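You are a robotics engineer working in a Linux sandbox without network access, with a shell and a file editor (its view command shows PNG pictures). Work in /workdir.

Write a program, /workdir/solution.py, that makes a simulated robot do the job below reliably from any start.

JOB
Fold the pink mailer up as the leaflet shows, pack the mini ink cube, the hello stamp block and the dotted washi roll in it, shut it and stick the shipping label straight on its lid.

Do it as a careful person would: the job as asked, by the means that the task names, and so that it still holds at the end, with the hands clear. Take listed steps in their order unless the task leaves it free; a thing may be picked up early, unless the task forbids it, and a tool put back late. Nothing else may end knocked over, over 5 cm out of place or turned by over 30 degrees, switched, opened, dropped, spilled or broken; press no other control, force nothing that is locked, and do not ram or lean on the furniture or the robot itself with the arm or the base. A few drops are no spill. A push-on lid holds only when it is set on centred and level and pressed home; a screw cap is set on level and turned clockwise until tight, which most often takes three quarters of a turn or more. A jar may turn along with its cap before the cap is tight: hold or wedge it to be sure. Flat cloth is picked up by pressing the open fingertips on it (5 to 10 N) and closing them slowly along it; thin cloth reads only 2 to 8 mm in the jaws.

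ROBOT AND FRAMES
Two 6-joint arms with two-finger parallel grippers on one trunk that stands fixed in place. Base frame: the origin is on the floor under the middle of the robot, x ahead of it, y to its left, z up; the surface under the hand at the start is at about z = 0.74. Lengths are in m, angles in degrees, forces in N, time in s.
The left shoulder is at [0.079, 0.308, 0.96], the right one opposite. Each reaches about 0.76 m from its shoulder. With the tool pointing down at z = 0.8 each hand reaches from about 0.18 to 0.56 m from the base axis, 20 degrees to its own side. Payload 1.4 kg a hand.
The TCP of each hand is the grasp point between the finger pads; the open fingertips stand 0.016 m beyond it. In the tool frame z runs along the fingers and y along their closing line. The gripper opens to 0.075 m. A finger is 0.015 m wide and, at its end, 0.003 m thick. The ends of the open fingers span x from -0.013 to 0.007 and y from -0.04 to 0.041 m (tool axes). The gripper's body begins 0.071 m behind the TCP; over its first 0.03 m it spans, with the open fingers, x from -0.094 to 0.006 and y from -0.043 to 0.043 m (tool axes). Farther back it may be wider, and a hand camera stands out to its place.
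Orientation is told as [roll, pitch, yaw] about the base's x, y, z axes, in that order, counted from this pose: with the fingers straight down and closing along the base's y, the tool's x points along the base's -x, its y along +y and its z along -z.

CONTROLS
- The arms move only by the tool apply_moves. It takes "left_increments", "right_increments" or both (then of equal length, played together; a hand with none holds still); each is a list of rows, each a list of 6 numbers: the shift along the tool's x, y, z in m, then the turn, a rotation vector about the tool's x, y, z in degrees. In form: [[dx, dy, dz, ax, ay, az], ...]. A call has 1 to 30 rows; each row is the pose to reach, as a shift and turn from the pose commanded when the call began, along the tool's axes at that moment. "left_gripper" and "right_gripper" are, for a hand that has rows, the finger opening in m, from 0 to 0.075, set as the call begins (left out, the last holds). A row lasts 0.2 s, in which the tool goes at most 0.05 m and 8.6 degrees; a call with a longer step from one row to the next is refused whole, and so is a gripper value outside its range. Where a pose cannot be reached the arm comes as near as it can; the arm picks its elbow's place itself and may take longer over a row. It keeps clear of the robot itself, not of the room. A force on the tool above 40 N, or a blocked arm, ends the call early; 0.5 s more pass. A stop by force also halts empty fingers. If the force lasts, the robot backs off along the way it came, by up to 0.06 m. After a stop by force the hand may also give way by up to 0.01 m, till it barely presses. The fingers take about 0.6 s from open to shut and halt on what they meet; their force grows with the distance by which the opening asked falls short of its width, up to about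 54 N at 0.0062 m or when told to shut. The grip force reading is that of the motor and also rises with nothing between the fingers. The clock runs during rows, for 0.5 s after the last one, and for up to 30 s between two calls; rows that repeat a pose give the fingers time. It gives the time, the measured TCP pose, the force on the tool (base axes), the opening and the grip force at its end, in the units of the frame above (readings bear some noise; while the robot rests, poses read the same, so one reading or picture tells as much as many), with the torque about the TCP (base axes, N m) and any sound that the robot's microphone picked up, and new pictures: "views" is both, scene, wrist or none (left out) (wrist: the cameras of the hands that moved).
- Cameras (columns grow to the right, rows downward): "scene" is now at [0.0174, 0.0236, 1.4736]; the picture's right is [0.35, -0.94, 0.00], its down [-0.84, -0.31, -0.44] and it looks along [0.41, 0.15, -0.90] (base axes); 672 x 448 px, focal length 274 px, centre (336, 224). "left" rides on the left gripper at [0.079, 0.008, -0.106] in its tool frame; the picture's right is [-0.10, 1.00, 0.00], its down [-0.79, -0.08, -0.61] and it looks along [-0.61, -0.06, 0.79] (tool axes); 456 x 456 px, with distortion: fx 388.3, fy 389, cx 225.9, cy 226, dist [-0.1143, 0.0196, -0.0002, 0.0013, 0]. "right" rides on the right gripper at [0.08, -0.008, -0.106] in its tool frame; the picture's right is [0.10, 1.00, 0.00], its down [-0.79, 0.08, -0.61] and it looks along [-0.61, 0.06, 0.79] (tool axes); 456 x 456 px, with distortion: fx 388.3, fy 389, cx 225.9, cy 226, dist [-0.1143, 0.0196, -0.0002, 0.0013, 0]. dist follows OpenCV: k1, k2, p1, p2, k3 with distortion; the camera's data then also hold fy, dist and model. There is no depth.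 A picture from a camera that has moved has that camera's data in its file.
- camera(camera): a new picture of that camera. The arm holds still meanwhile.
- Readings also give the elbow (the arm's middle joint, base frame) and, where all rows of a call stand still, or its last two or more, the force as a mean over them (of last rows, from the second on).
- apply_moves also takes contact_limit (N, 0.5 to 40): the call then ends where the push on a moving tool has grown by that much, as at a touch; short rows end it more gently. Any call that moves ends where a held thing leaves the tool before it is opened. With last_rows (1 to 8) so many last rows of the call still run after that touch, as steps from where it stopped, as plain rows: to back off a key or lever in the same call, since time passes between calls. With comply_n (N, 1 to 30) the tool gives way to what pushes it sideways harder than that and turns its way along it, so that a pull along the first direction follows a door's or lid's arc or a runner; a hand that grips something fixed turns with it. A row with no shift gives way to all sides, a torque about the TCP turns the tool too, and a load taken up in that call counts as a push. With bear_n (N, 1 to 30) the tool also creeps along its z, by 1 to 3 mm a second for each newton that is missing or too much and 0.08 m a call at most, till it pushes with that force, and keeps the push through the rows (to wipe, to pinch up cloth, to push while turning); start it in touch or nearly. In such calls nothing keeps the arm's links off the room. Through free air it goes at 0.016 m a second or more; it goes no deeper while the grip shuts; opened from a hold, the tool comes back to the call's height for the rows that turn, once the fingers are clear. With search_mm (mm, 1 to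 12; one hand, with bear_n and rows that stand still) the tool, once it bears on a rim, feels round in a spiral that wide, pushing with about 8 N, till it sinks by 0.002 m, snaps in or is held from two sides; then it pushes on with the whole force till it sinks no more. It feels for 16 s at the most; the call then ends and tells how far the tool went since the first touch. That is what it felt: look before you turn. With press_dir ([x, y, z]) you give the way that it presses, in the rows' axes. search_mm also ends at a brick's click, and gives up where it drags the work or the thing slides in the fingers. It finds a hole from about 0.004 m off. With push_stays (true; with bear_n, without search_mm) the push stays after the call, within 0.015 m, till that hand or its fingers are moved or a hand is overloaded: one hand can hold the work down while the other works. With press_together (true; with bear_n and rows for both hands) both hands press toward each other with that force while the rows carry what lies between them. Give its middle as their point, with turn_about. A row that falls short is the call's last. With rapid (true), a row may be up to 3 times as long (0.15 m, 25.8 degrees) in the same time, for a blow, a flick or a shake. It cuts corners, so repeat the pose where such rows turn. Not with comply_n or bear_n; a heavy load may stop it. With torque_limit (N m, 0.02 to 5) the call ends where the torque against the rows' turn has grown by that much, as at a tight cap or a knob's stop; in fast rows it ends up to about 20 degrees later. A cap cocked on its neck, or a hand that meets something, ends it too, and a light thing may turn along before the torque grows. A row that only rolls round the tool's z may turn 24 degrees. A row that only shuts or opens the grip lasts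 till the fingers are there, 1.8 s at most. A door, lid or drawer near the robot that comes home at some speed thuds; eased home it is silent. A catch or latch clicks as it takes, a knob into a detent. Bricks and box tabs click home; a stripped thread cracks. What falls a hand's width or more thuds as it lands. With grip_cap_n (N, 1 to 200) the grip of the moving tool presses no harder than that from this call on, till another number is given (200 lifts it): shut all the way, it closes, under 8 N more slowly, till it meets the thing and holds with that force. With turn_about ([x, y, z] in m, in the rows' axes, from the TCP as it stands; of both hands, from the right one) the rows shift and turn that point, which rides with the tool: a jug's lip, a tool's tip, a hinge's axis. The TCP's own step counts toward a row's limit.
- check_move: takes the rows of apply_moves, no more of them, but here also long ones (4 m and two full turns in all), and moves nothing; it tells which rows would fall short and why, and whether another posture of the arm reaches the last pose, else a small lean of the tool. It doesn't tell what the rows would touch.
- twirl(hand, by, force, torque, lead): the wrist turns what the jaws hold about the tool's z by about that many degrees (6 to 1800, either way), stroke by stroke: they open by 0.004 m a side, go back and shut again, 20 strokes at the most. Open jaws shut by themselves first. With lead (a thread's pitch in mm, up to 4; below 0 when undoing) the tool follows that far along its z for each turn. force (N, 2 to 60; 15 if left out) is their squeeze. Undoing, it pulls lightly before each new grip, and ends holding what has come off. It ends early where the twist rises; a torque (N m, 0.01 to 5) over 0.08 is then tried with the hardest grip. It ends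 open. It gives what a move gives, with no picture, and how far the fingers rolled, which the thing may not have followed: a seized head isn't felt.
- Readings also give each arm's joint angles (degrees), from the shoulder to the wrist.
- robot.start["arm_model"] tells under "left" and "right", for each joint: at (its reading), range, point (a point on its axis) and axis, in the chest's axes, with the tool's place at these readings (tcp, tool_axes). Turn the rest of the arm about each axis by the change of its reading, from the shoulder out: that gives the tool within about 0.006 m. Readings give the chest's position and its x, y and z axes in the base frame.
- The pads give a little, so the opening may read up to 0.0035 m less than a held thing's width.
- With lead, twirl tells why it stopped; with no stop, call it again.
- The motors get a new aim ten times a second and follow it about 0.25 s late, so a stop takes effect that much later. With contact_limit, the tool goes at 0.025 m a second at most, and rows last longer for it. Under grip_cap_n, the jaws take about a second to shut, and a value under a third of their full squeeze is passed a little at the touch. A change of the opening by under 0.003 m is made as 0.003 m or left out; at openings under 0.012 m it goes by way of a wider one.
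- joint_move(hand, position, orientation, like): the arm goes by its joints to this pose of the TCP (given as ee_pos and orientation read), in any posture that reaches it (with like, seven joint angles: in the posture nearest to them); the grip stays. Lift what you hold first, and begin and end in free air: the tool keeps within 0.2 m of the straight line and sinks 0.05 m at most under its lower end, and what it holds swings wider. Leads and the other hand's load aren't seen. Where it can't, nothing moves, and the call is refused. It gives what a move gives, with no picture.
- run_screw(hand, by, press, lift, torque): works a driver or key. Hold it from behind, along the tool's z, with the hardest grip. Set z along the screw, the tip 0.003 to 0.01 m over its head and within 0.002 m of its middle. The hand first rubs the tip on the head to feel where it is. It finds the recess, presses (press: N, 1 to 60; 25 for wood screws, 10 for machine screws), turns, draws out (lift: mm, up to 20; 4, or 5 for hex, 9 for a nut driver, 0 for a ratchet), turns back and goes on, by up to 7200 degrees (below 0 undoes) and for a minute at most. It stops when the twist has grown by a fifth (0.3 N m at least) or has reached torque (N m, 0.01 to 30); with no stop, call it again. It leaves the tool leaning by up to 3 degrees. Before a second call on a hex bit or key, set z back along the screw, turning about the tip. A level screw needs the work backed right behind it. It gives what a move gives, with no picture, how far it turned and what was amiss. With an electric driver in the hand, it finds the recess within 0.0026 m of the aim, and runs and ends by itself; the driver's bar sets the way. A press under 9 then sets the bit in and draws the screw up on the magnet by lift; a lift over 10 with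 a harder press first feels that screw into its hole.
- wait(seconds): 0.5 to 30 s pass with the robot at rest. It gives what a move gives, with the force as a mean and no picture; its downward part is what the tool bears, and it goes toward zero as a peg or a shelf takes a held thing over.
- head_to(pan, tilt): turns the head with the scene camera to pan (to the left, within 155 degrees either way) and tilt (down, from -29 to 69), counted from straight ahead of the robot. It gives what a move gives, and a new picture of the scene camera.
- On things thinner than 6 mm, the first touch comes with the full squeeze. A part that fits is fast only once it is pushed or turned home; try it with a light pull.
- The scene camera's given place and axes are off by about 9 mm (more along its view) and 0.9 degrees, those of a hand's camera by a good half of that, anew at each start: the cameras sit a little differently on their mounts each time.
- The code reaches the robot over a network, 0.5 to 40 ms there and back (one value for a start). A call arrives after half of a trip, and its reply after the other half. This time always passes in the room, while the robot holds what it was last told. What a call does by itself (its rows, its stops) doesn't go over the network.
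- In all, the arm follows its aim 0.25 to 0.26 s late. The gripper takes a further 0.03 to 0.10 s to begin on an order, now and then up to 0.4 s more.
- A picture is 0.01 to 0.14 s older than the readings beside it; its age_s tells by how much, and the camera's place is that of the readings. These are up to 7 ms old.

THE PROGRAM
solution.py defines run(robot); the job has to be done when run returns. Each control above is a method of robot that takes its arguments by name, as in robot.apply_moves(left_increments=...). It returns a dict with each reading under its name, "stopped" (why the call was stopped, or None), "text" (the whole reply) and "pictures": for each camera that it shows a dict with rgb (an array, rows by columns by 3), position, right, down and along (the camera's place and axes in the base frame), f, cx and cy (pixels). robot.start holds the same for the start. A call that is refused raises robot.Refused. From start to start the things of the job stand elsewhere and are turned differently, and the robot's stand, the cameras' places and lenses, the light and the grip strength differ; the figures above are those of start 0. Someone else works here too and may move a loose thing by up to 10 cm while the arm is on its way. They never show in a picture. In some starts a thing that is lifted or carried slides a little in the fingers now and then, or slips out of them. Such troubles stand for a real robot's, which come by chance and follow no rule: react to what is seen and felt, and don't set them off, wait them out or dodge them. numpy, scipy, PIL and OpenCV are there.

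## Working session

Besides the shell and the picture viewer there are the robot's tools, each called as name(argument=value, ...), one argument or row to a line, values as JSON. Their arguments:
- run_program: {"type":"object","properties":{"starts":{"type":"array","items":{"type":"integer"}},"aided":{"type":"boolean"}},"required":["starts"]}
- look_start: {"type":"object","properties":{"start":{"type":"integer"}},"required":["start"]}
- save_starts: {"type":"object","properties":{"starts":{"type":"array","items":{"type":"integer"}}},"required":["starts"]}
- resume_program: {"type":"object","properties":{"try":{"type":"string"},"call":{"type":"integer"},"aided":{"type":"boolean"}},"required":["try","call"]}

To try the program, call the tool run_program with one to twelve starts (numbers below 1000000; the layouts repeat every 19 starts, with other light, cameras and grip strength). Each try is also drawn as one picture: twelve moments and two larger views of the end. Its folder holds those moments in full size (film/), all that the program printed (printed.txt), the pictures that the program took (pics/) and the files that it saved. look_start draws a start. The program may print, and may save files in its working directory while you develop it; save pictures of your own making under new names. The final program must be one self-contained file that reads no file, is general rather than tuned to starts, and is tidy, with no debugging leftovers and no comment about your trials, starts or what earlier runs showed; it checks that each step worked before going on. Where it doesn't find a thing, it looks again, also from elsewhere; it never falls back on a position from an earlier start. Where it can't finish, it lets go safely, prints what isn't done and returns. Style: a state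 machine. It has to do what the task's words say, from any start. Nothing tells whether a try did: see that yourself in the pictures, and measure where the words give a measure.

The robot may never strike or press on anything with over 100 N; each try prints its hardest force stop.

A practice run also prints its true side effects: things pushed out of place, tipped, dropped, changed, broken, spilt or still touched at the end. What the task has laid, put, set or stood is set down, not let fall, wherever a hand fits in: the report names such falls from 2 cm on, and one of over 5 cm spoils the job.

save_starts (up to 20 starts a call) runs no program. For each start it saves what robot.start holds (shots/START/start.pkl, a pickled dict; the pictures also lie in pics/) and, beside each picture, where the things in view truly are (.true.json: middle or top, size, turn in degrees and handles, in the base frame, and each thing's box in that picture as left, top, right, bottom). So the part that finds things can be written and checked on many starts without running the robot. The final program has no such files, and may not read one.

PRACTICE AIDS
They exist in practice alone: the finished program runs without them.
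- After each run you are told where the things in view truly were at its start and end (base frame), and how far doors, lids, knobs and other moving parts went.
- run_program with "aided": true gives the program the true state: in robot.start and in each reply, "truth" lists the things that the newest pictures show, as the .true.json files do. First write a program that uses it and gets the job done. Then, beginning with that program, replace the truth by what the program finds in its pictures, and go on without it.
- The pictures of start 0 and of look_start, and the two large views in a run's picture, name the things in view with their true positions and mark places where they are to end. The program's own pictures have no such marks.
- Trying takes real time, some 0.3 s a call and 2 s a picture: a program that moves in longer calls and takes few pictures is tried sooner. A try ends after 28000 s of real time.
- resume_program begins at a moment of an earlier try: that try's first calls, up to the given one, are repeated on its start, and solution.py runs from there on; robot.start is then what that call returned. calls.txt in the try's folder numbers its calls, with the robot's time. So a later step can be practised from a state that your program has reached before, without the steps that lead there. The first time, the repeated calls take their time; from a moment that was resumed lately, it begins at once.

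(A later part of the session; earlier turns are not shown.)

```bash
cd /workdir && dev/py dev/build.py final; for s in 166 170 204 9518; do echo == $s; grep -c feel_into_slot runs/131_start$s/log.txt; done; grep "feel_into_slot\|drag" runs/131_start166/log.txt | cut -c1-170 | head -30
```

```text
== 166
16
== 170
8
== 204
16
== 9518
8
[103] feel_into_slot/travel l[-0 -41 31] e[-0.3 0.2 1.6] F[0 0 -1] g59.7/0 W9/2 
[106] drag/feel_into_slot l[0 -42 11] e[0.1 -1.1 0.2] F[-0 0 -0] g59.7/0 W2/2 
[107] feel_into_slot/settle l[0 -43 9] e[0.3 -2.3 -1.6] F[-0 0 0] g59.7/0 W1/2 
[108] feel_into_slot/settle l[-3 -40 10] e[-2.8 1.6 -1 ] F[0 -0 0] g59.7/0 W5/2 
[109] feel_into_slot/settle l[-2 -41 8] e[-1.9 -0.1 -2.4] F[-0 0 1] g59.7/0 W5/2 
[110] drag/feel_into_slot l[-3 -43 6] e[-2.7 -2 -0.2] F[0 1 -2] g59.7/0 W3/2 back:0 rfe:0
[111] drag/feel_into_slot l[-2 -50 7] e[-1.8 8.7 1.5] F[0 -2 -2] g59.4/0 W10/3 lid:0 lo:0 :T476,15,-59
[112] drag/feel_into_slot l[-0 -49 4] e[-0.4 0.4 -1.6] F[-0 0 -2] g59.7/0 W8/3 lfe:0 :T476,14,-59
[114] square_up/drag l[-32 -139 7] e[-15.6 -8.3 1.7] F[2 1 -4] g59.7/0 W10/1 back:0 :T365,29,-53
[117] square_up/drag l[31 -54 30] e[-1.5 0.1 -2.7] F[-0 -0 1] g59.7/0 W4/2 
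[123] feel_into_slot/travel l[-0 50 30] e[-0.3 -0.9 1.4] F[-0 0 -0] g59.7/0 W5/2 
[126] drag/feel_into_slot l[1 49 11] e[0.7 -2 1.7] F[-0 1 -1] g59.7/0 W3/2 
[127] feel_into_slot/settle l[-3 50 6] e[-2.8 -1.1 -3 ] F[0 -0 1] g59.7/0 W1/3 
[128] feel_into_slot/settle l[3 53 8] e[2.5 1.6 -1.3] F[-0 -0 0] g59.7/0 W8/1 
[129] feel_into_slot/settle l[-3 50 8] e[-2.9 -1.1 -1.1] F[0 0 0] g59.7/0 W7/3 
[130] drag/feel_into_slot l[-1 50 5] e[-1.2 -0.7 -0.1] F[0 0 -1] g59.7/0 W6/2 
[131] drag/feel_into_slot l[1 40 6] e[1.1 5.6 1.6] F[-0 -1 -2] g60.0/1 W9/3 lid:0 :T364,28,-52
[132] drag/feel_into_slot l[0 41 5] e[0.2 -2.4 1.1] F[-0 1 -3] g59.7/0 W6/2 
[133] square_up/drag l[-31 13 2] e[-4.8 3.7 -2.2] F[0 -1 -2] g59.7/0 W4/2 :T350,17,-9
[136] square_up/drag l[4 39 2] e[0.4 8 -1.9] F[-0 -1 -2] g59.7/0 W4/2 back:0 :T356,11,-2
[139] square_up/drag l[1 42 2] e[2.6 8.7 -2.3] F[-1 -1 -2] g59.7/0 W5/2 :T358,9,0
[142] square_up/drag l[-0 48 27] e[-1 2.2 -3.9] F[0 -0 2] g59.7/0 W5/2 ro:1 :T361,11,1 z1 t0
```

```bash
cd /workdir && dev/py dev/build.py final && cp solution.py old/final_132.py && rm -rf old/src_132 && cp -r src old/src_132 && awk 'length>120{print FILENAME": "FNR}' solution.py; grep -n "truth\|open(\|pickle\|RESUME" solution.py; sed -n 1,32p solution.py
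```

```text
"""Folds a card mailer, packs three things in it, shuts it and labels it."""
import contextlib
import functools
import itertools
import re

import cv2
import numpy as np
from scipy.ndimage import map_coordinates
from scipy.spatial import ConvexHull
from scipy.spatial.transform import Rotation

# Lengths are in mm and angles in degrees. The world frame is the base frame with z = 0 on the mat.
MAT_HEIGHT = 749.0
HANDS = ("left", "right")
SIDE = {"left": 1, "right": -1}
OTHER = {"left": "right", "right": "left"}
EX, EY, EZ = np.eye(3)
DOWN = np.diag([-1.0, 1.0, -1.0])
TIP_BEYOND_TCP = 16.0
OPEN = 75.0


class Trouble(Exception):
    """A step did not work."""


def require(condition, complaint):
    if not condition:
        raise Trouble(complaint)
```

run_program(
  starts=[19001,19004,19005,19006,19008,19012,19014,19018,19010,19016,19015,19009],
)

```text
start 19001: the program ran to its end; ended at 1013 s after 687 calls; force stops 0; side effects: none; picture: runs/132_start19001/film.png
truly, at the start (base frame, m): pink mailer middle [0.352, 0.001, 0.75], turned -89.0 degrees; mini ink cube middle [0.571, 0.205, 0.758], turned 100.0 degrees; pink mailer inside top [0.356, 0.001, 0.752], turned -89.0 degrees; hello stamp block middle [0.514, 0.273, 0.758], turned 81.0 degrees; dotted washi roll middle [0.395, 0.386, 0.757], turned 137.0 degrees; shipping label middle [0.446, -0.313, 0.824], turned -89.0 degrees; pink mailer right outer wall middle [0.353, -0.109, 0.75], turned to 0.0 degrees (shut 90.0, open 0.0); pink mailer right front ear middle [0.277, -0.102, 0.75], turned to -0.0 degrees (shut 90.0, open 0.0); pink mailer right wall top middle [0.354, -0.139, 0.75], turned to -0.0 degrees (shut 90.0, open 0.0); pink mailer right inner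 wall middle [0.354, -0.168, 0.75], turned to -0.0 degrees (shut 90.0, open 0.0); pink mailer front wall middle [0.274, 0.0, 0.75], turned to 0.0 degrees (shut 90.0, open 0.0); pink mailer right back ear middle [0.43, -0.1, 0.75], turned to 0.0 degrees (shut 90.0, open 0.0); pink mailer back wall middle [0.43, 0.002, 0.75], turned to -0.0 degrees (shut 90.0, open 0.0); green project mat middle [0.427, 0.002, 0.744], turned -89.0 degrees; pink mailer left inner wall middle [0.35, 0.17, 0.75], turned to -0.0 degrees (shut 90.0, open 0.0); pink mailer right lid wing middle [0.508, -0.088, 0.75], turned to 0.0 degrees (shut 90.0, open 0.0)
truly, at the end (base frame, m): shipping label middle [0.357, -0.02, 0.803], turned -89.0 degrees; label feeder middle [0.492, -0.312, 0.786], turned -89.0 degrees; pink mailer left wall top middle [0.354, 0.08, 0.804], turned to 88.7 degrees (shut 90.0, open 0.0); pink mailer right wall top middle [0.355, -0.08, 0.804], turned to 90.3 degrees (shut 90.0, open 0.0); pink mailer left inner wall middle [0.354, 0.076, 0.778], turned to 90.5 degrees (shut 90.0, open 0.0); pink mailer right outer wall middle [0.355, -0.084, 0.777], turned to 89.5 degrees (shut 90.0, open 0.0); pink mailer right inner wall middle [0.355, -0.077, 0.778], turned to 88.9 degrees (shut 90.0, open 0.0)
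truly, parts that move: pink mailer right outer wall turns from 90 (shut) to 0 (open) degrees: 0 at the start, 0 to 90.5 on the way, 89.5 at the end; pink mailer right front ear turns from 90 (shut) to 0 (open) degrees: -0 at the start, -0 to 156.1 on the way, 89.4 at the end; pink mailer right wall top turns from 90 (shut) to 0 (open) degrees: -0 at the start, -0.2 to 99.3 on the way, 90.3 at the end; pink mailer right inner wall turns from 90 (shut) to 0 (open) degrees: -0 at the start, -0 to 110.1 on the way, 88.9 at the end; pink mailer front wall turns from 90 (shut) to 0 (open) degrees: 0 at the start, 0 to 91.3 on the way, 89.2 at the end; pink mailer right back ear turns from 90 (shut) to 0 (open) degrees: 0 at the start, -9.6 to 153.3 on the way, 89.6 at the end; pink mailer back wall turns from 90 (shut) to 0 (open) degrees: -0 at the start, -0 to 147 on the way, 91.2 at the end; pink mailer left inner wall turns from 90 (shut) to 0 (open) degrees: -0 at the start, -0 to 110.5 on the way, 90.5 at the end
pack: the ink cube has been moved
The mailer is folded, packed, shut and labelled.

start 19004: the program ran to its end; ended at 1117 s after 754 calls; force stops 1, the hardest at 40 N; side effects: none; picture: runs/132_start19004/film.png
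truly, at the start (base frame, m): pink mailer middle [0.295, 0.103, 0.75], turned -90.0 degrees; mini ink cube middle [0.412, 0.479, 0.758], turned 32.0 degrees; pink mailer inside top [0.299, 0.103, 0.752], turned -90.0 degrees; hello stamp block middle [0.394, 0.366, 0.758], turned 89.0 degrees; dotted washi roll middle [0.526, 0.377, 0.757], turned -125.0 degrees; shipping label middle [0.385, -0.212, 0.824], turned -90.0 degrees; pink mailer right outer wall middle [0.295, -0.007, 0.75], turned to 0.0 degrees (shut 90.0, open 0.0); pink mailer right front ear middle [0.218, 0.001, 0.75], turned to -0.0 degrees (shut 90.0, open 0.0); pink mailer right wall top middle [0.295, -0.037, 0.75], turned to -0.0 degrees (shut 90.0, open 0.0); pink mailer right inner wall middle [0.295, -0.066, 0.75], turned to -0.0 degrees (shut 90.0, open 0.0); pink mailer front wall middle [0.217, 0.103, 0.75], turned to 0.0 degrees (shut 90.0, open 0.0); pink mailer right back ear middle [0.371, 0.0, 0.75], turned to 0.0 degrees (shut 90.0, open 0.0); pink mailer back wall middle [0.373, 0.103, 0.75], turned to -0.0 degrees (shut 90.0, open 0.0); green project mat middle [0.37, 0.103, 0.744], turned -90.0 degrees; pink mailer left inner wall middle [0.295, 0.272, 0.75], turned to -0.0 degrees (shut 90.0, open 0.0); pink mailer right lid wing middle [0.45, 0.011, 0.75], turned to 0.0 degrees (shut 90.0, open 0.0)
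truly, at the end (base frame, m): shipping label middle [0.371, 0.081, 0.803], turned -89.0 degrees; label feeder middle [0.431, -0.212, 0.786], turned -90.0 degrees; pink mailer left wall top middle [0.369, 0.182, 0.803], turned to 93.1 degrees (shut 90.0, open 0.0); pink mailer left inner wall middle [0.369, 0.178, 0.777], turned to 86.1 degrees (shut 90.0, open 0.0); pink mailer lid middle [0.371, 0.102, 0.801], turned to 91.5 degrees (shut 90.0, open 0.0); pink mailer front wall middle [0.318, 0.101, 0.777], turned to 89.3 degrees (shut 90.0, open 0.0); pink mailer tuck flap middle [0.321, 0.101, 0.776], turned to 88.0 degrees (shut 90.0, open 0.0); pink mailer right wall top middle [0.371, 0.021, 0.804], turned to 88.9 degrees (shut 90.0, open 0.0); pink mailer back wall middle [0.421, 0.102, 0.777], turned to 91.2 degrees (shut 90.0, open 0.0); pink mailer right outer wall middle [0.371, 0.018, 0.777], turned to 89.5 degrees (shut 90.0, open 0.0); green project mat middle [0.37, 0.103, 0.744], turned -90.0 degrees; pink mailer right inner wall middle [0.371, 0.025, 0.778], turned to 90.3 degrees (shut 90.0, open 0.0)
truly, parts that move: pink mailer right outer wall turns from 90 (shut) to 0 (open) degrees: 0 at the start, 0 to 90.5 on the way, 89.5 at the end; pink mailer right front ear turns from 90 (shut) to 0 (open) degrees: -0 at the start, -0 to 153.9 on the way, 89.4 at the end; pink mailer right wall top turns from 90 (shut) to 0 (open) degrees: -0 at the start, -0.3 to 99.1 on the way, 88.9 at the end; pink mailer right inner wall turns from 90 (shut) to 0 (open) degrees: -0 at the start, -0 to 110.4 on the way, 90.3 at the end; pink mailer front wall turns from 90 (shut) to 0 (open) degrees: 0 at the start, 0 to 91.4 on the way, 89.3 at the end; pink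 mailer right back ear turns from 90 (shut) to 0 (open) degrees: 0 at the start, -9.1 to 157.4 on the way, 89.5 at the end; pink mailer back wall turns from 90 (shut) to 0 (open) degrees: -0 at the start, -0 to 146.3 on the way, 91.2 at the end; pink mailer left inner wall turns from 90 (shut) to 0 (open) degrees: -0 at the start, -0 to 109.9 on the way, 86.1 at the end
make_room: the stamp block has been moved
The mailer is folded, packed, shut and labelled.

start 19005: the program ran to its end; ended at 1150 s after 798 calls; force stops 0; side effects: none; picture: runs/132_start19005/film.png
truly, at the start (base frame, m): pink mailer middle [0.287, -0.031, 0.75], turned -90.0 degrees; mini ink cube middle [0.496, 0.133, 0.758], turned -40.0 degrees; pink mailer inside top [0.291, -0.031, 0.752], turned -90.0 degrees; hello stamp block middle [0.27, 0.34, 0.758], turned 53.0 degrees; dotted washi roll middle [0.304, 0.22, 0.757], turned 138.0 degrees; shipping label middle [0.378, -0.345, 0.824], turned -90.0 degrees; pink mailer left inner wall middle [0.287, 0.138, 0.75], turned to -0.0 degrees (shut 90.0, open 0.0); pink mailer left wall top middle [0.287, 0.109, 0.75], turned to -0.0 degrees (shut 90.0, open 0.0); pink mailer right outer wall middle [0.287, -0.141, 0.75], turned to 0.0 degrees (shut 90.0, open 0.0); pink mailer front wall middle [0.209, -0.031, 0.75], turned to 0.0 degrees (shut 90.0, open 0.0); pink mailer right front ear middle [0.211, -0.133, 0.75], turned to -0.0 degrees (shut 90.0, open 0.0); pink mailer left outer wall middle [0.287, 0.079, 0.75], turned to 0.0 degrees (shut 90.0, open 0.0); pink mailer right wall top middle [0.287, -0.17, 0.75], turned to -0.0 degrees (shut 90.0, open 0.0); pink mailer left back ear middle [0.363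, 0.072, 0.75], turned to 0.0 degrees (shut 90.0, open 0.0); pink mailer back wall middle [0.365, -0.03, 0.75], turned to -0.0 degrees (shut 90.0, open 0.0); pink mailer right back ear middle [0.364, -0.133, 0.75], turned to 0.0 degrees (shut 90.0, open 0.0)
truly, at the end (base frame, m): shipping label middle [0.367, -0.046, 0.803], turned -88.0 degrees; label feeder middle [0.424, -0.345, 0.786], turned -90.0 degrees; pink mailer right wall top middle [0.369, -0.105, 0.803], turned to 90.6 degrees (shut 90.0, open 0.0); pink mailer left wall top middle [0.366, 0.056, 0.803], turned to 91.1 degrees (shut 90.0, open 0.0); pink mailer right outer wall middle [0.369, -0.108, 0.777], turned to 89.5 degrees (shut 90.0, open 0.0); pink mailer right inner wall middle [0.369, -0.101, 0.778], turned to 88.6 degrees (shut 90.0, open 0.0); pink mailer left inner wall middle [0.366, 0.052, 0.778], turned to 88.1 degrees (shut 90.0, open 0.0)
truly, parts that move: pink mailer left inner wall turns from 90 (shut) to 0 (open) degrees: -0 at the start, -0 to 110.2 on the way, 88.1 at the end; pink mailer left wall top turns from 90 (shut) to 0 (open) degrees: -0 at the start, -0 to 98.5 on the way, 91.1 at the end; pink mailer right outer wall turns from 90 (shut) to 0 (open) degrees: 0 at the start, -0.1 to 90.5 on the way, 89.5 at the end; pink mailer front wall turns from 90 (shut) to 0 (open) degrees: 0 at the start, 0 to 91.4 on the way, 89.3 at the end; pink mailer right front ear turns from 90 (shut) to 0 (open) degrees: -0 at the start, -0 to 157.4 on the way, 89.5 at the end; pink mailer left outer wall turns from 90 (shut) to 0 (open) degrees: 0 at the start, 0 to 90.5 on the way, 89.5 at the end; pink mailer right wall top turns from 90 (shut) to 0 (open) degrees: -0 at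 the start, -0.2 to 98.6 on the way, 90.6 at the end; pink mailer left back ear turns from 90 (shut) to 0 (open) degrees: 0 at the start, -21.5 to 151.4 on the way, 89.4 at the end
pack: the stamp block is not where it was
The mailer is folded, packed, shut and labelled.

start 19006: the program ran to its end; ended at 1081 s after 736 calls; force stops 0; side effects: none; picture: runs/132_start19006/film.png
truly, at the start (base frame, m): pink mailer middle [0.377, 0.034, 0.75], turned 155.0 degrees; mini ink cube middle [0.418, 0.385, 0.758], turned -140.0 degrees; pink mailer inside top [0.376, 0.03, 0.752], turned 155.0 degrees; hello stamp block middle [0.264, 0.382, 0.758], turned 72.0 degrees; dotted washi roll middle [0.537, 0.18, 0.757], turned -10.0 degrees; shipping label middle [0.396, -0.29, 0.824], turned -89.0 degrees; pink mailer right back ear middle [0.252, 0.008, 0.75], turned to 0.0 degrees (shut 90.0, open 0.0); pink mailer right lid wing middle [0.229, -0.068, 0.75], turned to 0.0 degrees (shut 90.0, open 0.0); pink mailer back wall middle [0.344, -0.037, 0.75], turned to -0.0 degrees (shut 90.0, open 0.0); pink mailer right outer wall middle [0.278, 0.081, 0.75], turned to 0.0 degrees (shut 90.0, open 0.0); pink mailer right front ear middle [0.318, 0.147, 0.75], turned to -0.0 degrees (shut 90.0, open 0.0); pink mailer right wall top middle [0.251, 0.093, 0.75], turned to -0.0 degrees (shut 90.0, open 0.0); pink mailer lid middle [0.311, -0.106, 0.75], turned to -0.0 degrees (shut 90.0, open 0.0); pink mailer right inner wall middle [0.225, 0.106, 0.75], turned to -0.0 degrees (shut 90.0, open 0.0); green project mat middle [0.374, 0.024, 0.744], turned -89.0 degrees; pink mailer front wall middle [0.411, 0.104, 0.75], turned to 0.0 degrees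 (shut 90.0, open 0.0)
truly, at the end (base frame, m): shipping label middle [0.358, 0.014, 0.803], turned -90.0 degrees; label feeder middle [0.442, -0.289, 0.786], turned -89.0 degrees; pink mailer left wall top middle [0.354, 0.115, 0.803], turned to 93.9 degrees (shut 90.0, open 0.0); pink mailer left inner wall middle [0.354, 0.111, 0.777], turned to 85.3 degrees (shut 90.0, open 0.0); pink mailer right wall top middle [0.356, -0.046, 0.804], turned to 90.1 degrees (shut 90.0, open 0.0); pink mailer right outer wall middle [0.356, -0.049, 0.777], turned to 89.5 degrees (shut 90.0, open 0.0); pink mailer right inner wall middle [0.356, -0.042, 0.778], turned to 89.1 degrees (shut 90.0, open 0.0)
truly, parts that move: pink mailer right back ear turns from 90 (shut) to 0 (open) degrees: 0 at the start, -9.2 to 154.9 on the way, 90.1 at the end; pink mailer right lid wing turns from 90 (shut) to 0 (open) degrees: 0 at the start, 0 to 160 on the way, 95 at the end; pink mailer back wall turns from 90 (shut) to 0 (open) degrees: -0 at the start, -0 to 146.6 on the way, 91.2 at the end; pink mailer right outer wall turns from 90 (shut) to 0 (open) degrees: 0 at the start, 0 to 90.5 on the way, 89.5 at the end; pink mailer right front ear turns from 90 (shut) to 0 (open) degrees: -0 at the start, -0 to 155.8 on the way, 89.4 at the end; pink mailer right wall top turns from 90 (shut) to 0 (open) degrees: -0 at the start, -0.2 to 99.4 on the way, 90.1 at the end; pink mailer lid turns from 90 (shut) to 0 (open) degrees: -0 at the start, -9.6 to 91.5 on the way, 91.5 at the end; pink mailer right inner wall turns from 90 (shut) to 0 (open) degrees: -0 at the start, -0 to 110.8 on the way, 89.1 at the end
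pack: the ink cube has been moved
The mailer is folded, packed, shut and labelled.

start 19008: the program ran to its end; ended at 1084 s after 746 calls; force stops 0; side effects: none; picture: runs/132_start19008/film.png
truly, at the start (base frame, m): pink mailer middle [0.293, -0.016, 0.75], turned -90.0 degrees; mini ink cube middle [0.407, 0.316, 0.758], turned -170.0 degrees; pink mailer inside top [0.297, -0.016, 0.752], turned -90.0 degrees; hello stamp block middle [0.334, 0.298, 0.758], turned -136.0 degrees; dotted washi roll middle [0.516, 0.162, 0.757], turned -178.0 degrees; shipping label middle [0.383, -0.331, 0.824], turned -90.0 degrees; pink mailer right outer wall middle [0.293, -0.126, 0.75], turned to 0.0 degrees (shut 90.0, open 0.0); pink mailer right back ear middle [0.369, -0.118, 0.75], turned to 0.0 degrees (shut 90.0, open 0.0); pink mailer right wall top middle [0.293, -0.156, 0.75], turned to -0.0 degrees (shut 90.0, open 0.0); pink mailer right inner wall middle [0.293, -0.185, 0.75], turned to -0.0 degrees (shut 90.0, open 0.0); pink mailer back wall middle [0.371, -0.016, 0.75], turned to -0.0 degrees (shut 90.0, open 0.0); pink mailer right front ear middle [0.216, -0.118, 0.75], turned to -0.0 degrees (shut 90.0, open 0.0); green project mat middle [0.368, -0.016, 0.744], turned -90.0 degrees; pink mailer left inner wall middle [0.292, 0.153, 0.75], turned to -0.0 degrees (shut 90.0, open 0.0); pink mailer front wall middle [0.215, -0.016, 0.75], turned to 0.0 degrees (shut 90.0, open 0.0); pink mailer right lid wing middle [0.448, -0.107, 0.75], turned to 0.0 degrees (shut 90.0, open 0.0)
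truly, at the end (base frame, m): shipping label middle [0.356, -0.028, 0.803], turned -88.0 degrees; label feeder middle [0.429, -0.331, 0.786], turned -90.0 degrees; pink mailer left wall top middle [0.356, 0.072, 0.803], turned to 90.5 degrees (shut 90.0, open 0.0); pink mailer right wall top middle [0.359, -0.088, 0.804], turned to 89.5 degrees (shut 90.0, open 0.0); pink mailer left inner wall middle [0.356, 0.069, 0.778], turned to 88.7 degrees (shut 90.0, open 0.0); pink mailer right outer wall middle [0.36, -0.091, 0.777], turned to 89.5 degrees (shut 90.0, open 0.0); pink mailer right inner wall middle [0.359, -0.084, 0.778], turned to 89.7 degrees (shut 90.0, open 0.0)
truly, parts that move: pink mailer right outer wall turns from 90 (shut) to 0 (open) degrees: 0 at the start, 0 to 90.5 on the way, 89.5 at the end; pink mailer right back ear turns from 90 (shut) to 0 (open) degrees: 0 at the start, -1.3 to 154.5 on the way, 90 at the end; pink mailer right wall top turns from 90 (shut) to 0 (open) degrees: -0 at the start, -0.2 to 98.6 on the way, 89.5 at the end; pink mailer right inner wall turns from 90 (shut) to 0 (open) degrees: -0 at the start, -0 to 110.3 on the way, 89.7 at the end; pink mailer back wall turns from 90 (shut) to 0 (open) degrees: -0 at the start, -0 to 142.8 on the way, 91.2 at the end; pink mailer right front ear turns from 90 (shut) to 0 (open) degrees: -0 at the start, -0 to 155.9 on the way, 89.4 at the end; pink mailer left inner wall turns from 90 (shut) to 0 (open) degrees: -0 at the start, -0 to 110 on the way, 88.7 at the end; pink mailer front wall turns from 90 (shut) to 0 (open) degrees: 0 at the start, 0 to 91.3 on the way, 89.3 at the end
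The mailer is folded, packed, shut and labelled.

start 19012: the program ran to its end; ended at 1054 s after 735 calls; force stops 0; side effects: none; picture: runs/132_start19012/film.png
truly, at the start (base frame, m): pink mailer middle [0.361, 0.146, 0.75], turned -104.0 degrees; mini ink cube middle [0.25, 0.336, 0.758], turned -121.0 degrees; pink mailer inside top [0.365, 0.145, 0.752], turned -104.0 degrees; hello stamp block middle [0.501, 0.469, 0.758], turned 121.0 degrees; dotted washi roll middle [0.519, 0.283, 0.757], turned -36.0 degrees; shipping label middle [0.428, -0.197, 0.824], turned -91.0 degrees; pink mailer right inner wall middle [0.319, -0.018, 0.75], turned to -0.0 degrees (shut 90.0, open 0.0); pink mailer right wall top middle [0.326, 0.01, 0.75], turned to -0.0 degrees (shut 90.0, open 0.0); pink mailer right front ear middle [0.261, 0.066, 0.75], turned to -0.0 degrees (shut 90.0, open 0.0); pink mailer right outer wall middle [0.334, 0.039, 0.75], turned to 0.0 degrees (shut 90.0, open 0.0); pink mailer left front ear middle [0.312, 0.264, 0.75], turned to -0.0 degrees (shut 90.0, open 0.0); pink mailer right back ear middle [0.41, 0.028, 0.75], turned to 0.0 degrees (shut 90.0, open 0.0); pink mailer front wall middle [0.286, 0.165, 0.75], turned to 0.0 degrees (shut 90.0, open 0.0); pink mailer left outer wall middle [0.388, 0.252, 0.75], turned to 0.0 degrees (shut 90.0, open 0.0); pink mailer left wall top middle [0.396, 0.281, 0.75], turned to -0.0 degrees (shut 90.0, open 0.0); pink mailer left inner wall middle [0.403, 0.309, 0.75], turned to -0.0 degrees (shut 90.0, open 0.0)
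truly, at the end (base frame, m): shipping label middle [0.362, 0.096, 0.803], turned -91.0 degrees; label feeder middle [0.474, -0.197, 0.786], turned -91.0 degrees; pink mailer left wall top middle [0.363, 0.198, 0.803], turned to 93.9 degrees (shut 90.0, open 0.0); pink mailer left outer wall middle [0.363, 0.201, 0.777], turned to 89.5 degrees (shut 90.0, open 0.0); pink mailer left inner wall middle [0.363, 0.194, 0.777], turned to 85.3 degrees (shut 90.0, open 0.0); pink mailer lid middle [0.363, 0.118, 0.801], turned to 91.4 degrees (shut 90.0, open 0.0); pink mailer front wall middle [0.311, 0.118, 0.777], turned to 89.2 degrees (shut 90.0, open 0.0); pink mailer tuck flap middle [0.314, 0.118, 0.776], turned to 88.1 degrees (shut 90.0, open 0.0); pink mailer back wall middle [0.414, 0.117, 0.777], turned to 91.2 degrees (shut 90.0, open 0.0); pink mailer right wall top middle [0.363, 0.037, 0.803], turned to 94.0 degrees (shut 90.0, open 0.0); green project mat middle [0.417, 0.118, 0.744], turned -91.0 degrees; pink mailer right outer wall middle [0.363, 0.034, 0.777], turned to 89.5 degrees (shut 90.0, open 0.0); pink mailer right inner wall middle [0.363, 0.041, 0.777], turned to 85.2 degrees (shut 90.0, open 0.0)
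truly, parts that move: pink mailer right inner wall turns from 90 (shut) to 0 (open) degrees: -0 at the start, -0 to 110.5 on the way, 85.2 at the end; pink mailer right wall top turns from 90 (shut) to 0 (open) degrees: -0 at the start, -0.2 to 99.5 on the way, 94 at the end; pink mailer right front ear turns from 90 (shut) to 0 (open) degrees: -0 at the start, -0 to 156.4 on the way, 89.4 at the end; pink mailer right outer wall turns from 90 (shut) to 0 (open) degrees: 0 at the start, 0 to 90.5 on the way, 89.5 at the end; pink mailer left front ear turns from 90 (shut) to 0 (open) degrees: -0 at the start, -0 to 151 on the way, 89.4 at the end; pink mailer right back ear turns from 90 (shut) to 0 (open) degrees: 0 at the start, -1.1 to 150.9 on the way, 89.7 at the end; pink mailer front wall turns from 90 (shut) to 0 (open) degrees: 0 at the start, 0 to 91.4 on the way, 89.2 at the end; pink mailer left outer wall turns from 90 (shut) to 0 (open) degrees: 0 at the start, 0 to 90.5 on the way, 89.5 at the end
The mailer is folded, packed, shut and labelled.

start 19014: the program ran to its end; ended at 1174 s after 783 calls; force stops 0; side effects: none; picture: runs/132_start19014/film.png
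truly, at the start (base frame, m): pink mailer middle [0.477, 0.015, 0.75], turned -149.0 degrees; mini ink cube middle [0.322, 0.149, 0.758], turned -54.0 degrees; pink mailer inside top [0.479, 0.012, 0.752], turned -149.0 degrees; hello stamp block middle [0.491, 0.21, 0.758], turned 96.0 degrees; dotted washi roll middle [0.544, 0.309, 0.757], turned -116.0 degrees; shipping label middle [0.477, -0.369, 0.824], turned -91.0 degrees; pink mailer right inner wall middle [0.333, -0.072, 0.75], turned to -0.0 degrees (shut 90.0, open 0.0); pink mailer right wall top middle [0.357, -0.057, 0.75], turned to -0.0 degrees (shut 90.0, open 0.0); pink mailer right outer wall middle [0.383, -0.041, 0.75], turned to 0.0 degrees (shut 90.0, open 0.0); pink mailer right front ear middle [0.35, 0.028, 0.75], turned to -0.0 degrees (shut 90.0, open 0.0); pink mailer right back ear middle [0.429, -0.103, 0.75], turned to 0.0 degrees (shut 90.0, open 0.0); pink mailer front wall middle [0.437, 0.082, 0.75], turned to 0.0 degrees (shut 90.0, open 0.0); green project mat middle [0.468, -0.054, 0.744], turned -91.0 degrees; pink mailer right lid wing middle [0.479, -0.165, 0.75], turned to 0.0 degrees (shut 90.0, open 0.0); pink mailer left front ear middle [0.525, 0.134, 0.75], turned to -0.0 degrees (shut 90.0, open 0.0); pink mailer back wall middle [0.518, -0.052, 0.75], turned to -0.0 degrees (shut 90.0, open 0.0)
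truly, at the end (base frame, m): shipping label middle [0.363, -0.079, 0.803], turned -89.0 degrees; label feeder middle [0.523, -0.37, 0.786], turned -91.0 degrees; pink mailer right wall top middle [0.361, -0.136, 0.803], turned to 92.1 degrees (shut 90.0, open 0.0); pink mailer right outer wall middle [0.361, -0.139, 0.777], turned to 89.5 degrees (shut 90.0, open 0.0); pink mailer right inner wall middle [0.361, -0.132, 0.778], turned to 87.1 degrees (shut 90.0, open 0.0); pink mailer left wall top middle [0.359, 0.025, 0.803], turned to 90.6 degrees (shut 90.0, open 0.0); pink mailer left outer wall middle [0.359, 0.028, 0.777], turned to 89.5 degrees (shut 90.0, open 0.0); pink mailer left inner wall middle [0.36, 0.021, 0.778], turned to 88.6 degrees (shut 90.0, open 0.0); pink mailer lid middle [0.361, -0.056, 0.801], turned to 91.5 degrees (shut 90.0, open 0.0); pink mailer front wall middle [0.308, -0.056, 0.777], turned to 89.3 degrees (shut 90.0, open 0.0); pink mailer tuck flap middle [0.311, -0.056, 0.776], turned to 88.0 degrees (shut 90.0, open 0.0)
truly, parts that move: pink mailer right inner wall turns from 90 (shut) to 0 (open) degrees: -0 at the start, -0 to 110.5 on the way, 87.1 at the end; pink mailer right wall top turns from 90 (shut) to 0 (open) degrees: -0 at the start, -0.3 to 99.3 on the way, 92.1 at the end; pink mailer right outer wall turns from 90 (shut) to 0 (open) degrees: 0 at the start, 0 to 90.5 on the way, 89.5 at the end; pink mailer right front ear turns from 90 (shut) to 0 (open) degrees: -0 at the start, -0 to 155.9 on the way, 89.4 at the end; pink mailer right back ear turns from 90 (shut) to 0 (open) degrees: 0 at the start, -22.2 to 156.3 on the way, 90.1 at the end; pink mailer front wall turns from 90 (shut) to 0 (open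) degrees: 0 at the start, 0 to 91.3 on the way, 89.3 at the end; pink mailer right lid wing turns from 90 (shut) to 0 (open) degrees: 0 at the start, 0 to 160.9 on the way, 95.7 at the end; pink mailer left front ear turns from 90 (shut) to 0 (open) degrees: -0 at the start, -0 to 149.9 on the way, 89.4 at the end
The mailer is folded, packed, shut and labelled.

start 19018: the program ran to its end; ended at 1188 s after 816 calls; force stops 1, the hardest at 40 N; side effects: none; picture: runs/132_start19018/film.png
truly, at the start (base frame, m): pink mailer middle [0.47, 0.014, 0.75], turned -100.0 degrees; mini ink cube middle [0.478, 0.261, 0.758], turned -173.0 degrees; pink mailer inside top [0.474, 0.013, 0.752], turned -100.0 degrees; hello stamp block middle [0.599, 0.241, 0.758], turned -39.0 degrees; dotted washi roll middle [0.341, 0.332, 0.757], turned 127.0 degrees; shipping label middle [0.537, -0.295, 0.824], turned -90.0 degrees; pink mailer left front ear middle [0.413, 0.128, 0.75], turned to -0.0 degrees (shut 90.0, open 0.0); pink mailer left inner wall middle [0.501, 0.18, 0.75], turned to -0.0 degrees (shut 90.0, open 0.0); pink mailer left wall top middle [0.495, 0.151, 0.75], turned to -0.0 degrees (shut 90.0, open 0.0); pink mailer left outer wall middle [0.49, 0.122, 0.75], turned to 0.0 degrees (shut 90.0, open 0.0); pink mailer right front ear middle [0.376, -0.073, 0.75], turned to -0.0 degrees (shut 90.0, open 0.0); pink mailer front wall middle [0.394, 0.028, 0.75], turned to 0.0 degrees (shut 90.0, open 0.0); pink mailer right wall top middle [0.445, -0.124, 0.75], turned to -0.0 degrees (shut 90.0, open 0.0); pink mailer right outer wall middle [0.45, -0.094, 0.75], turned to 0.0 degrees (shut 90.0, open 0.0); pink mailer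 right inner wall middle [0.439, -0.152, 0.75], turned to -0.0 degrees (shut 90.0, open 0.0); pink mailer left back ear middle [0.564, 0.1, 0.75], turned to 0.0 degrees (shut 90.0, open 0.0)
truly, at the end (base frame, m): shipping label middle [0.395, 0.008, 0.803], turned -88.0 degrees; label feeder middle [0.582, -0.295, 0.786], turned -90.0 degrees; pink mailer left wall top middle [0.392, 0.109, 0.803], turned to 92.4 degrees (shut 90.0, open 0.0); pink mailer right wall top middle [0.396, -0.051, 0.804], turned to 89.6 degrees (shut 90.0, open 0.0); pink mailer left inner wall middle [0.392, 0.105, 0.778], turned to 86.8 degrees (shut 90.0, open 0.0); pink mailer right outer wall middle [0.396, -0.055, 0.777], turned to 89.5 degrees (shut 90.0, open 0.0); pink mailer right inner wall middle [0.396, -0.048, 0.778], turned to 89.7 degrees (shut 90.0, open 0.0)
truly, parts that move: pink mailer left front ear turns from 90 (shut) to 0 (open) degrees: -0 at the start, -0 to 152.1 on the way, 89.4 at the end; pink mailer left inner wall turns from 90 (shut) to 0 (open) degrees: -0 at the start, -0 to 110.5 on the way, 86.8 at the end; pink mailer left wall top turns from 90 (shut) to 0 (open) degrees: -0 at the start, -0 to 96.7 on the way, 92.4 at the end; pink mailer left outer wall turns from 90 (shut) to 0 (open) degrees: 0 at the start, 0 to 90.5 on the way, 89.5 at the end; pink mailer right front ear turns from 90 (shut) to 0 (open) degrees: -0 at the start, -0 to 156.1 on the way, 89.4 at the end; pink mailer front wall turns from 90 (shut) to 0 (open) degrees: 0 at the start, 0 to 91.2 on the way, 89.3 at the end; pink mailer right wall top turns from 90 (shut) to 0 (open) degrees: -0 at the start, -0.2 to 98.9 on the way, 89.6 at the end; pink mailer right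 outer wall turns from 90 (shut) to 0 (open) degrees: 0 at the start, 0 to 90.5 on the way, 89.5 at the end
pack: a move was cut short (stopped in row 2 (left hand): the force on the tool passed its limit at 40 N (the readings are from after the stop); the commanded pose is now the measured one)
pack: the stamp block is not in the fingers
The mailer is folded, packed, shut and labelled.

start 19010: the program ran to its end; ended at 1280 s after 857 calls; force stops 0; side effects: none; picture: runs/132_start19010/film.png
truly, at the start (base frame, m): pink mailer middle [0.254, -0.219, 0.75], turned -132.0 degrees; mini ink cube middle [0.367, 0.056, 0.758], turned -145.0 degrees; pink mailer inside top [0.257, -0.221, 0.752], turned -132.0 degrees; hello stamp block middle [0.507, -0.019, 0.758], turned 69.0 degrees; dotted washi roll middle [0.536, -0.205, 0.757], turned -79.0 degrees; shipping label middle [0.038, -0.501, 0.824], turned -135.0 degrees; pink mailer lid middle [0.37, -0.321, 0.75], turned to -0.0 degrees (shut 90.0, open 0.0); pink mailer left front ear middle [0.265, -0.091, 0.75], turned to -0.0 degrees (shut 90.0, open 0.0); pink mailer right lid wing middle [0.309, -0.39, 0.75], turned to 0.0 degrees (shut 90.0, open 0.0); pink mailer tuck flap middle [0.424, -0.37, 0.75], turned to -0.0 degrees (shut 90.0, open 0.0); pink mailer back wall middle [0.313, -0.271, 0.75], turned to -0.0 degrees (shut 90.0, open 0.0); mailer leaflet middle [0.481, -0.501, 0.873], turned -135.0 degrees; pink mailer left wall top middle [0.347, -0.114, 0.75], turned to -0.0 degrees (shut 90.0, open 0.0); pink mailer right back ear middle [0.243, -0.346, 0.75], turned to 0.0 degrees (shut 90.0, open 0.0); pink mailer left outer wall middle [0.327, -0.136,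 0.75], turned to 0.0 degrees (shut 90.0, open 0.0); pink mailer left inner wall middle [0.366, -0.093, 0.75], turned to -0.0 degrees (shut 90.0, open 0.0)
truly, at the end (base frame, m): shipping label middle [0.387, -0.107, 0.803], turned -93.0 degrees; mailer leaflet middle [0.481, -0.503, 0.873], turned -135.0 degrees; label feeder middle [0.07, -0.534, 0.786], turned -135.0 degrees; green project mat middle [0.252, -0.269, 0.744], turned -135.0 degrees; pink mailer left wall top middle [0.389, -0.008, 0.803], turned to 94.4 degrees (shut 90.0, open 0.0); pink mailer right wall top middle [0.383, -0.169, 0.804], turned to 87.2 degrees (shut 90.0, open 0.0); pink mailer left inner wall middle [0.389, -0.012, 0.777], turned to 84.8 degrees (shut 90.0, open 0.0); pink mailer right outer wall middle [0.382, -0.172, 0.777], turned to 89.5 degrees (shut 90.0, open 0.0); pink mailer right inner wall middle [0.383, -0.165, 0.778], turned to 92.0 degrees (shut 90.0, open 0.0); pink mailer front wall middle [0.334, -0.086, 0.777], turned to 89.3 degrees (shut 90.0, open 0.0); pink mailer tuck flap middle [0.337, -0.086, 0.776], turned to 88.1 degrees (shut 90.0, open 0.0); pink mailer lid middle [0.386, -0.088, 0.801], turned to 91.4 degrees (shut 90.0, open 0.0); pink mailer back wall middle [0.437, -0.091, 0.777], turned to 91.2 degrees (shut 90.0, open 0.0); wrapped notelet pack middle [0.191, -0.842, 0.755], turned -142.0 degrees
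truly, parts that move: pink mailer lid turns from 90 (shut) to 0 (open) degrees: -0 at the start, -10.4 to 91.5 on the way, 91.4 at the end; pink mailer left front ear turns from 90 (shut) to 0 (open) degrees: -0 at the start, -0 to 157.3 on the way, 89.4 at the end; pink mailer right lid wing turns from 90 (shut) to 0 (open) degrees: 0 at the start, 0 to 159.9 on the way, 95 at the end; pink mailer tuck flap turns from 90 (shut) to 0 (open) degrees: -0 at the start, -0.5 to 116.9 on the way, 88.1 at the end; pink mailer back wall turns from 90 (shut) to 0 (open) degrees: -0 at the start, -0 to 145.7 on the way, 91.2 at the end; pink mailer left wall top turns from 90 (shut) to 0 (open) degrees: -0 at the start, -0.2 to 99.4 on the way, 94.4 at the end; pink mailer right back ear turns from 90 (shut) to 0 (open) degrees: 0 at the start, -21.4 to 153.9 on the way, 89.4 at the end; pink mailer left outer wall turns from 90 (shut) to 0 (open) degrees: 0 at the start, 0 to 90.6 on the way, 89.5 at the end
survey: a move was cut short (stopped in row 18 (left hand): the arm was blocked (forearm on something outside); the commanded pose is now the measured one)
The mailer is folded, packed, shut and labelled.

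start 19016: the program ran to its end; ended at 1065 s after 718 calls; force stops 0; side effects: none; picture: runs/132_start19016/film.png
truly, at the start (base frame, m): pink mailer middle [0.437, 0.053, 0.75], turned 154.0 degrees; mini ink cube middle [0.251, 0.228, 0.758], turned 41.0 degrees; pink mailer inside top [0.435, 0.049, 0.752], turned 154.0 degrees; hello stamp block middle [0.445, 0.405, 0.758], turned 101.0 degrees; dotted washi roll middle [0.523, 0.264, 0.757], turned -74.0 degrees; shipping label middle [0.428, -0.281, 0.824], turned -92.0 degrees; label feeder middle [0.473, -0.283, 0.786], turned -92.0 degrees; pink mailer tuck flap middle [0.337, -0.151, 0.75], turned to -0.0 degrees (shut 90.0, open 0.0); pink mailer left lid wing middle [0.45, -0.126, 0.75], turned to 0.0 degrees (shut 90.0, open 0.0); pink mailer lid middle [0.369, -0.086, 0.75], turned to -0.0 degrees (shut 90.0, open 0.0); pink mailer right lid wing middle [0.287, -0.047, 0.75], turned to 0.0 degrees (shut 90.0, open 0.0)
truly, at the end (base frame, m): shipping label middle [0.365, 0.014, 0.803], turned -89.0 degrees; label feeder middle [0.473, -0.283, 0.786], turned -92.0 degrees; pink mailer left wall top middle [0.365, 0.116, 0.804], turned to 89.8 degrees (shut 90.0, open 0.0); pink mailer left inner wall middle [0.365, 0.112, 0.778], turned to 89.4 degrees (shut 90.0, open 0.0); pink mailer right wall top middle [0.366, -0.044, 0.803], turned to 94.1 degrees (shut 90.0, open 0.0); pink mailer right outer wall middle [0.366, -0.048, 0.777], turned to 89.5 degrees (shut 90.0, open 0.0); pink mailer right inner wall middle [0.366, -0.041, 0.777], turned to 85.2 degrees (shut 90.0, open 0.0)
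truly, parts that move: pink mailer tuck flap turns from 90 (shut) to 0 (open) degrees: -0 at the start, -0.9 to 113.8 on the way, 88 at the end; pink mailer left lid wing turns from 90 (shut) to 0 (open) degrees: 0 at the start, 0 to 160.9 on the way, 94.7 at the end; pink mailer lid turns from 90 (shut) to 0 (open) degrees: -0 at the start, -11.1 to 91.5 on the way, 91.5 at the end; pink mailer right lid wing turns from 90 (shut) to 0 (open) degrees: 0 at the start, 0 to 159 on the way, 94.5 at the end; pink mailer right front ear turns from 90 (shut) to 0 (open) degrees: -0 at the start, -0 to 156.3 on the way, 89.4 at the end; pink mailer right inner wall turns from 90 (shut) to 0 (open) degrees: -0 at the start, -0 to 110.3 on the way, 85.2 at the end; pink mailer right wall top turns from 90 (shut) to 0 (open) degrees: -0 at the start, -0.2 to 99.4 on the way, 94.1 at the end; pink mailer right outer wall turns from 90 (shut) to 0 (open) degrees: 0 at the start, 0 to 90.5 on the way, 89.5 at the end
make_room: the washi roll has been moved
The mailer is folded, packed, shut and labelled.

start 19015: the program ran to its end; ended at 1149 s after 791 calls; force stops 0; side effects: none; picture: runs/132_start19015/film.png
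truly, at the start (base frame, m): pink mailer middle [0.424, -0.052, 0.75], turned 121.0 degrees; mini ink cube middle [0.198, 0.212, 0.758], turned 45.0 degrees; pink mailer inside top [0.42, -0.055, 0.752], turned 121.0 degrees; hello stamp block middle [0.294, 0.18, 0.758], turned -162.0 degrees; dotted washi roll middle [0.42, 0.172, 0.757], turned -10.0 degrees; shipping label middle [0.383, -0.375, 0.824], turned -91.0 degrees; pink mailer lid middle [0.291, -0.132, 0.75], turned to -0.0 degrees (shut 90.0, open 0.0); pink mailer right inner wall middle [0.336, 0.092, 0.75], turned to -0.0 degrees (shut 90.0, open 0.0); pink mailer left lid wing middle [0.338, -0.211, 0.75], turned to 0.0 degrees (shut 90.0, open 0.0); pink mailer back wall middle [0.357, -0.093, 0.75], turned to -0.0 degrees (shut 90.0, open 0.0); pink mailer tuck flap middle [0.229, -0.17, 0.75], turned to -0.0 degrees (shut 90.0, open 0.0); pink mailer right wall top middle [0.351, 0.067, 0.75], turned to -0.0 degrees (shut 90.0, open 0.0); pink mailer left back ear middle [0.411, -0.18, 0.75], turned to 0.0 degrees (shut 90.0, open 0.0); pink mailer right lid wing middle [0.244, -0.055, 0.75], turned to 0.0 degrees (shut 90.0, open 0.0); pink mailer right outer wall middle [0.367, 0.042, 0.75], turned to 0.0 degrees (shut 90.0, open 0.0); green project mat middle [0.374, -0.06, 0.744], turned -91.0 degrees
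truly, at the end (base frame, m): shipping label middle [0.365, -0.085, 0.803], turned -91.0 degrees; label feeder middle [0.429, -0.376, 0.786], turned -91.0 degrees; pink mailer right wall top middle [0.365, -0.145, 0.804], turned to 86.7 degrees (shut 90.0, open 0.0); pink mailer right outer wall middle [0.365, -0.149, 0.777], turned to 89.5 degrees (shut 90.0, open 0.0); pink mailer right inner wall middle [0.365, -0.141, 0.778], turned to 92.5 degrees (shut 90.0, open 0.0); pink mailer left wall top middle [0.368, 0.015, 0.804], turned to 86.2 degrees (shut 90.0, open 0.0); pink mailer left outer wall middle [0.368, 0.019, 0.777], turned to 89.5 degrees (shut 90.0, open 0.0); pink mailer lid middle [0.367, -0.065, 0.801], turned to 91.4 degrees (shut 90.0, open 0.0); pink mailer front wall middle [0.314, -0.064, 0.777], turned to 89.2 degrees (shut 90.0, open 0.0); pink mailer left inner wall middle [0.368, 0.011, 0.778], turned to 93.0 degrees (shut 90.0, open 0.0); pink mailer tuck flap middle [0.317, -0.064, 0.776], turned to 88.1 degrees (shut 90.0, open 0.0)
truly, parts that move: pink mailer lid turns from 90 (shut) to 0 (open) degrees: -0 at the start, -10 to 91.5 on the way, 91.4 at the end; pink mailer right inner wall turns from 90 (shut) to 0 (open) degrees: -0 at the start, -0 to 110.3 on the way, 92.5 at the end; pink mailer left lid wing turns from 90 (shut) to 0 (open) degrees: 0 at the start, 0 to 158.9 on the way, 94.4 at the end; pink mailer back wall turns from 90 (shut) to 0 (open) degrees: -0 at the start, -0 to 145.3 on the way, 91.3 at the end; pink mailer tuck flap turns from 90 (shut) to 0 (open) degrees: -0 at the start, -0 to 115.1 on the way, 88.1 at the end; pink mailer right wall top turns from 90 (shut) to 0 (open) degrees: -0 at the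 start, -0.2 to 98.6 on the way, 86.7 at the end; pink mailer left back ear turns from 90 (shut) to 0 (open) degrees: 0 at the start, -20.5 to 153.2 on the way, 89.4 at the end; pink mailer right lid wing turns from 90 (shut) to 0 (open) degrees: 0 at the start, 0 to 157 on the way, 93.2 at the end
pack: the ink cube is not where it was
The mailer is folded, packed, shut and labelled.

start 19009: the program ran to its end; ended at 1081 s after 735 calls; force stops 0; side effects: none; picture: runs/132_start19009/film.png
truly, at the start (base frame, m): pink mailer middle [0.394, 0.002, 0.75], turned -89.0 degrees; mini ink cube middle [0.301, 0.192, 0.758], turned -7.0 degrees; pink mailer inside top [0.398, 0.002, 0.752], turned -89.0 degrees; hello stamp block middle [0.609, 0.216, 0.758], turned 114.0 degrees; dotted washi roll middle [0.438, 0.296, 0.757], turned -146.0 degrees; pink mailer right front ear middle [0.319, -0.101, 0.75], turned to -0.0 degrees (shut 90.0, open 0.0); pink mailer left inner wall middle [0.392, 0.171, 0.75], turned to -0.0 degrees (shut 90.0, open 0.0); pink mailer front wall middle [0.317, 0.001, 0.75], turned to 0.0 degrees (shut 90.0, open 0.0); pink mailer left wall top middle [0.392, 0.142, 0.75], turned to -0.0 degrees (shut 90.0, open 0.0); pink mailer left front ear middle [0.316, 0.103, 0.75], turned to -0.0 degrees (shut 90.0, open 0.0); pink mailer left outer wall middle [0.393, 0.112, 0.75], turned to 0.0 degrees (shut 90.0, open 0.0); pink mailer right outer wall middle [0.396, -0.108, 0.75], turned to 0.0 degrees (shut 90.0, open 0.0); pink mailer right wall top middle [0.396, -0.138, 0.75], turned to -0.0 degrees (shut 90.0, open 0.0); pink mailer right inner wall middle [0.397, -0.167, 0.75], turned to -0.0 degrees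 (shut 90.0, open 0.0); pink mailer left back ear middle [0.469, 0.105, 0.75], turned to 0.0 degrees (shut 90.0, open 0.0); pink mailer right back ear middle [0.473, -0.099, 0.75], turned to 0.0 degrees (shut 90.0, open 0.0)
truly, at the end (base frame, m): shipping label middle [0.353, -0.012, 0.803], turned -92.0 degrees; label feeder middle [0.535, -0.311, 0.786], turned -89.0 degrees; pink mailer left wall top middle [0.359, 0.09, 0.803], turned to 92.1 degrees (shut 90.0, open 0.0); pink mailer left inner wall middle [0.359, 0.086, 0.778], turned to 87.2 degrees (shut 90.0, open 0.0); pink mailer right wall top middle [0.355, -0.07, 0.804], turned to 86.2 degrees (shut 90.0, open 0.0); pink mailer right outer wall middle [0.355, -0.073, 0.777], turned to 89.5 degrees (shut 90.0, open 0.0); pink mailer right inner wall middle [0.355, -0.066, 0.778], turned to 93.0 degrees (shut 90.0, open 0.0)
truly, parts that move: pink mailer right front ear turns from 90 (shut) to 0 (open) degrees: -0 at the start, -0 to 155.5 on the way, 89.4 at the end; pink mailer left inner wall turns from 90 (shut) to 0 (open) degrees: -0 at the start, -0 to 110.1 on the way, 87.2 at the end; pink mailer front wall turns from 90 (shut) to 0 (open) degrees: 0 at the start, 0 to 91.3 on the way, 89.2 at the end; pink mailer left wall top turns from 90 (shut) to 0 (open) degrees: -0 at the start, -0 to 99.1 on the way, 92.1 at the end; pink mailer left front ear turns from 90 (shut) to 0 (open) degrees: -0 at the start, -0 to 150.1 on the way, 89.4 at the end; pink mailer left outer wall turns from 90 (shut) to 0 (open) degrees: 0 at the start, 0 to 90.5 on the way, 89.5 at the end; pink mailer right outer wall turns from 90 (shut) to 0 (open) degrees: 0 at the start, -0.1 to 90.5 on the way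, 89.5 at the end; pink mailer right wall top turns from 90 (shut) to 0 (open) degrees: -0 at the start, -0.2 to 99.3 on the way, 86.2 at the end
The mailer is folded, packed, shut and labelled.
```

```bash
cd /workdir && dev/py dev/ends.py 132; head -22 runs/132_start19010/calls.txt | tr '\n' ';'; echo; head -14 runs/130_start276/calls.txt | tr '\n' ';'; echo; ls runs/132_start19010/pics | head -20 | tr '\n' ' '
```

```text
1 1.5 s head_to;2 1.5 s camera;3 3.0 s joint_move;4 3.8 s joint_move;5 7.8 s apply_moves;6 8.5 s apply_moves;7 9.3 s apply_moves;8 10.6 s head_to;9 10.6 s camera;10 12.1 s joint_move;11 12.8 s joint_move;12 14.6 s apply_moves;13 14.6 s camera;14 19.3 s camera;15 22.6 s apply_moves;16 23.7 s apply_moves;17 23.8 s camera;18 29.2 s apply_moves;19 29.2 s camera;20 34.9 s apply_moves;21 37.9 s apply_moves;22 43.6 s apply_moves;
1 1.5 s head_to;2 1.5 s camera;3 3.1 s joint_move;4 3.8 s joint_move;5 7.4 s apply_moves;6 7.4 s camera;7 12.1 s camera;8 15.4 s apply_moves;9 16.5 s apply_moves;10 16.6 s camera;11 22.1 s apply_moves;12 22.1 s camera;13 27.7 s apply_moves;14 30.9 s apply_moves;
000_left.json 000_left.png 000_right.json 000_right.png 000_scene.json 000_scene.png 001_scene.json 001_scene.png 002_scene.json 002_scene.png 009_scene.json 009_scene.png 010_scene.json 010_scene.png 014_scene.json 014_scene.png 015_scene.json 015_scene.png 018_scene.json 018_scene.png 
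```

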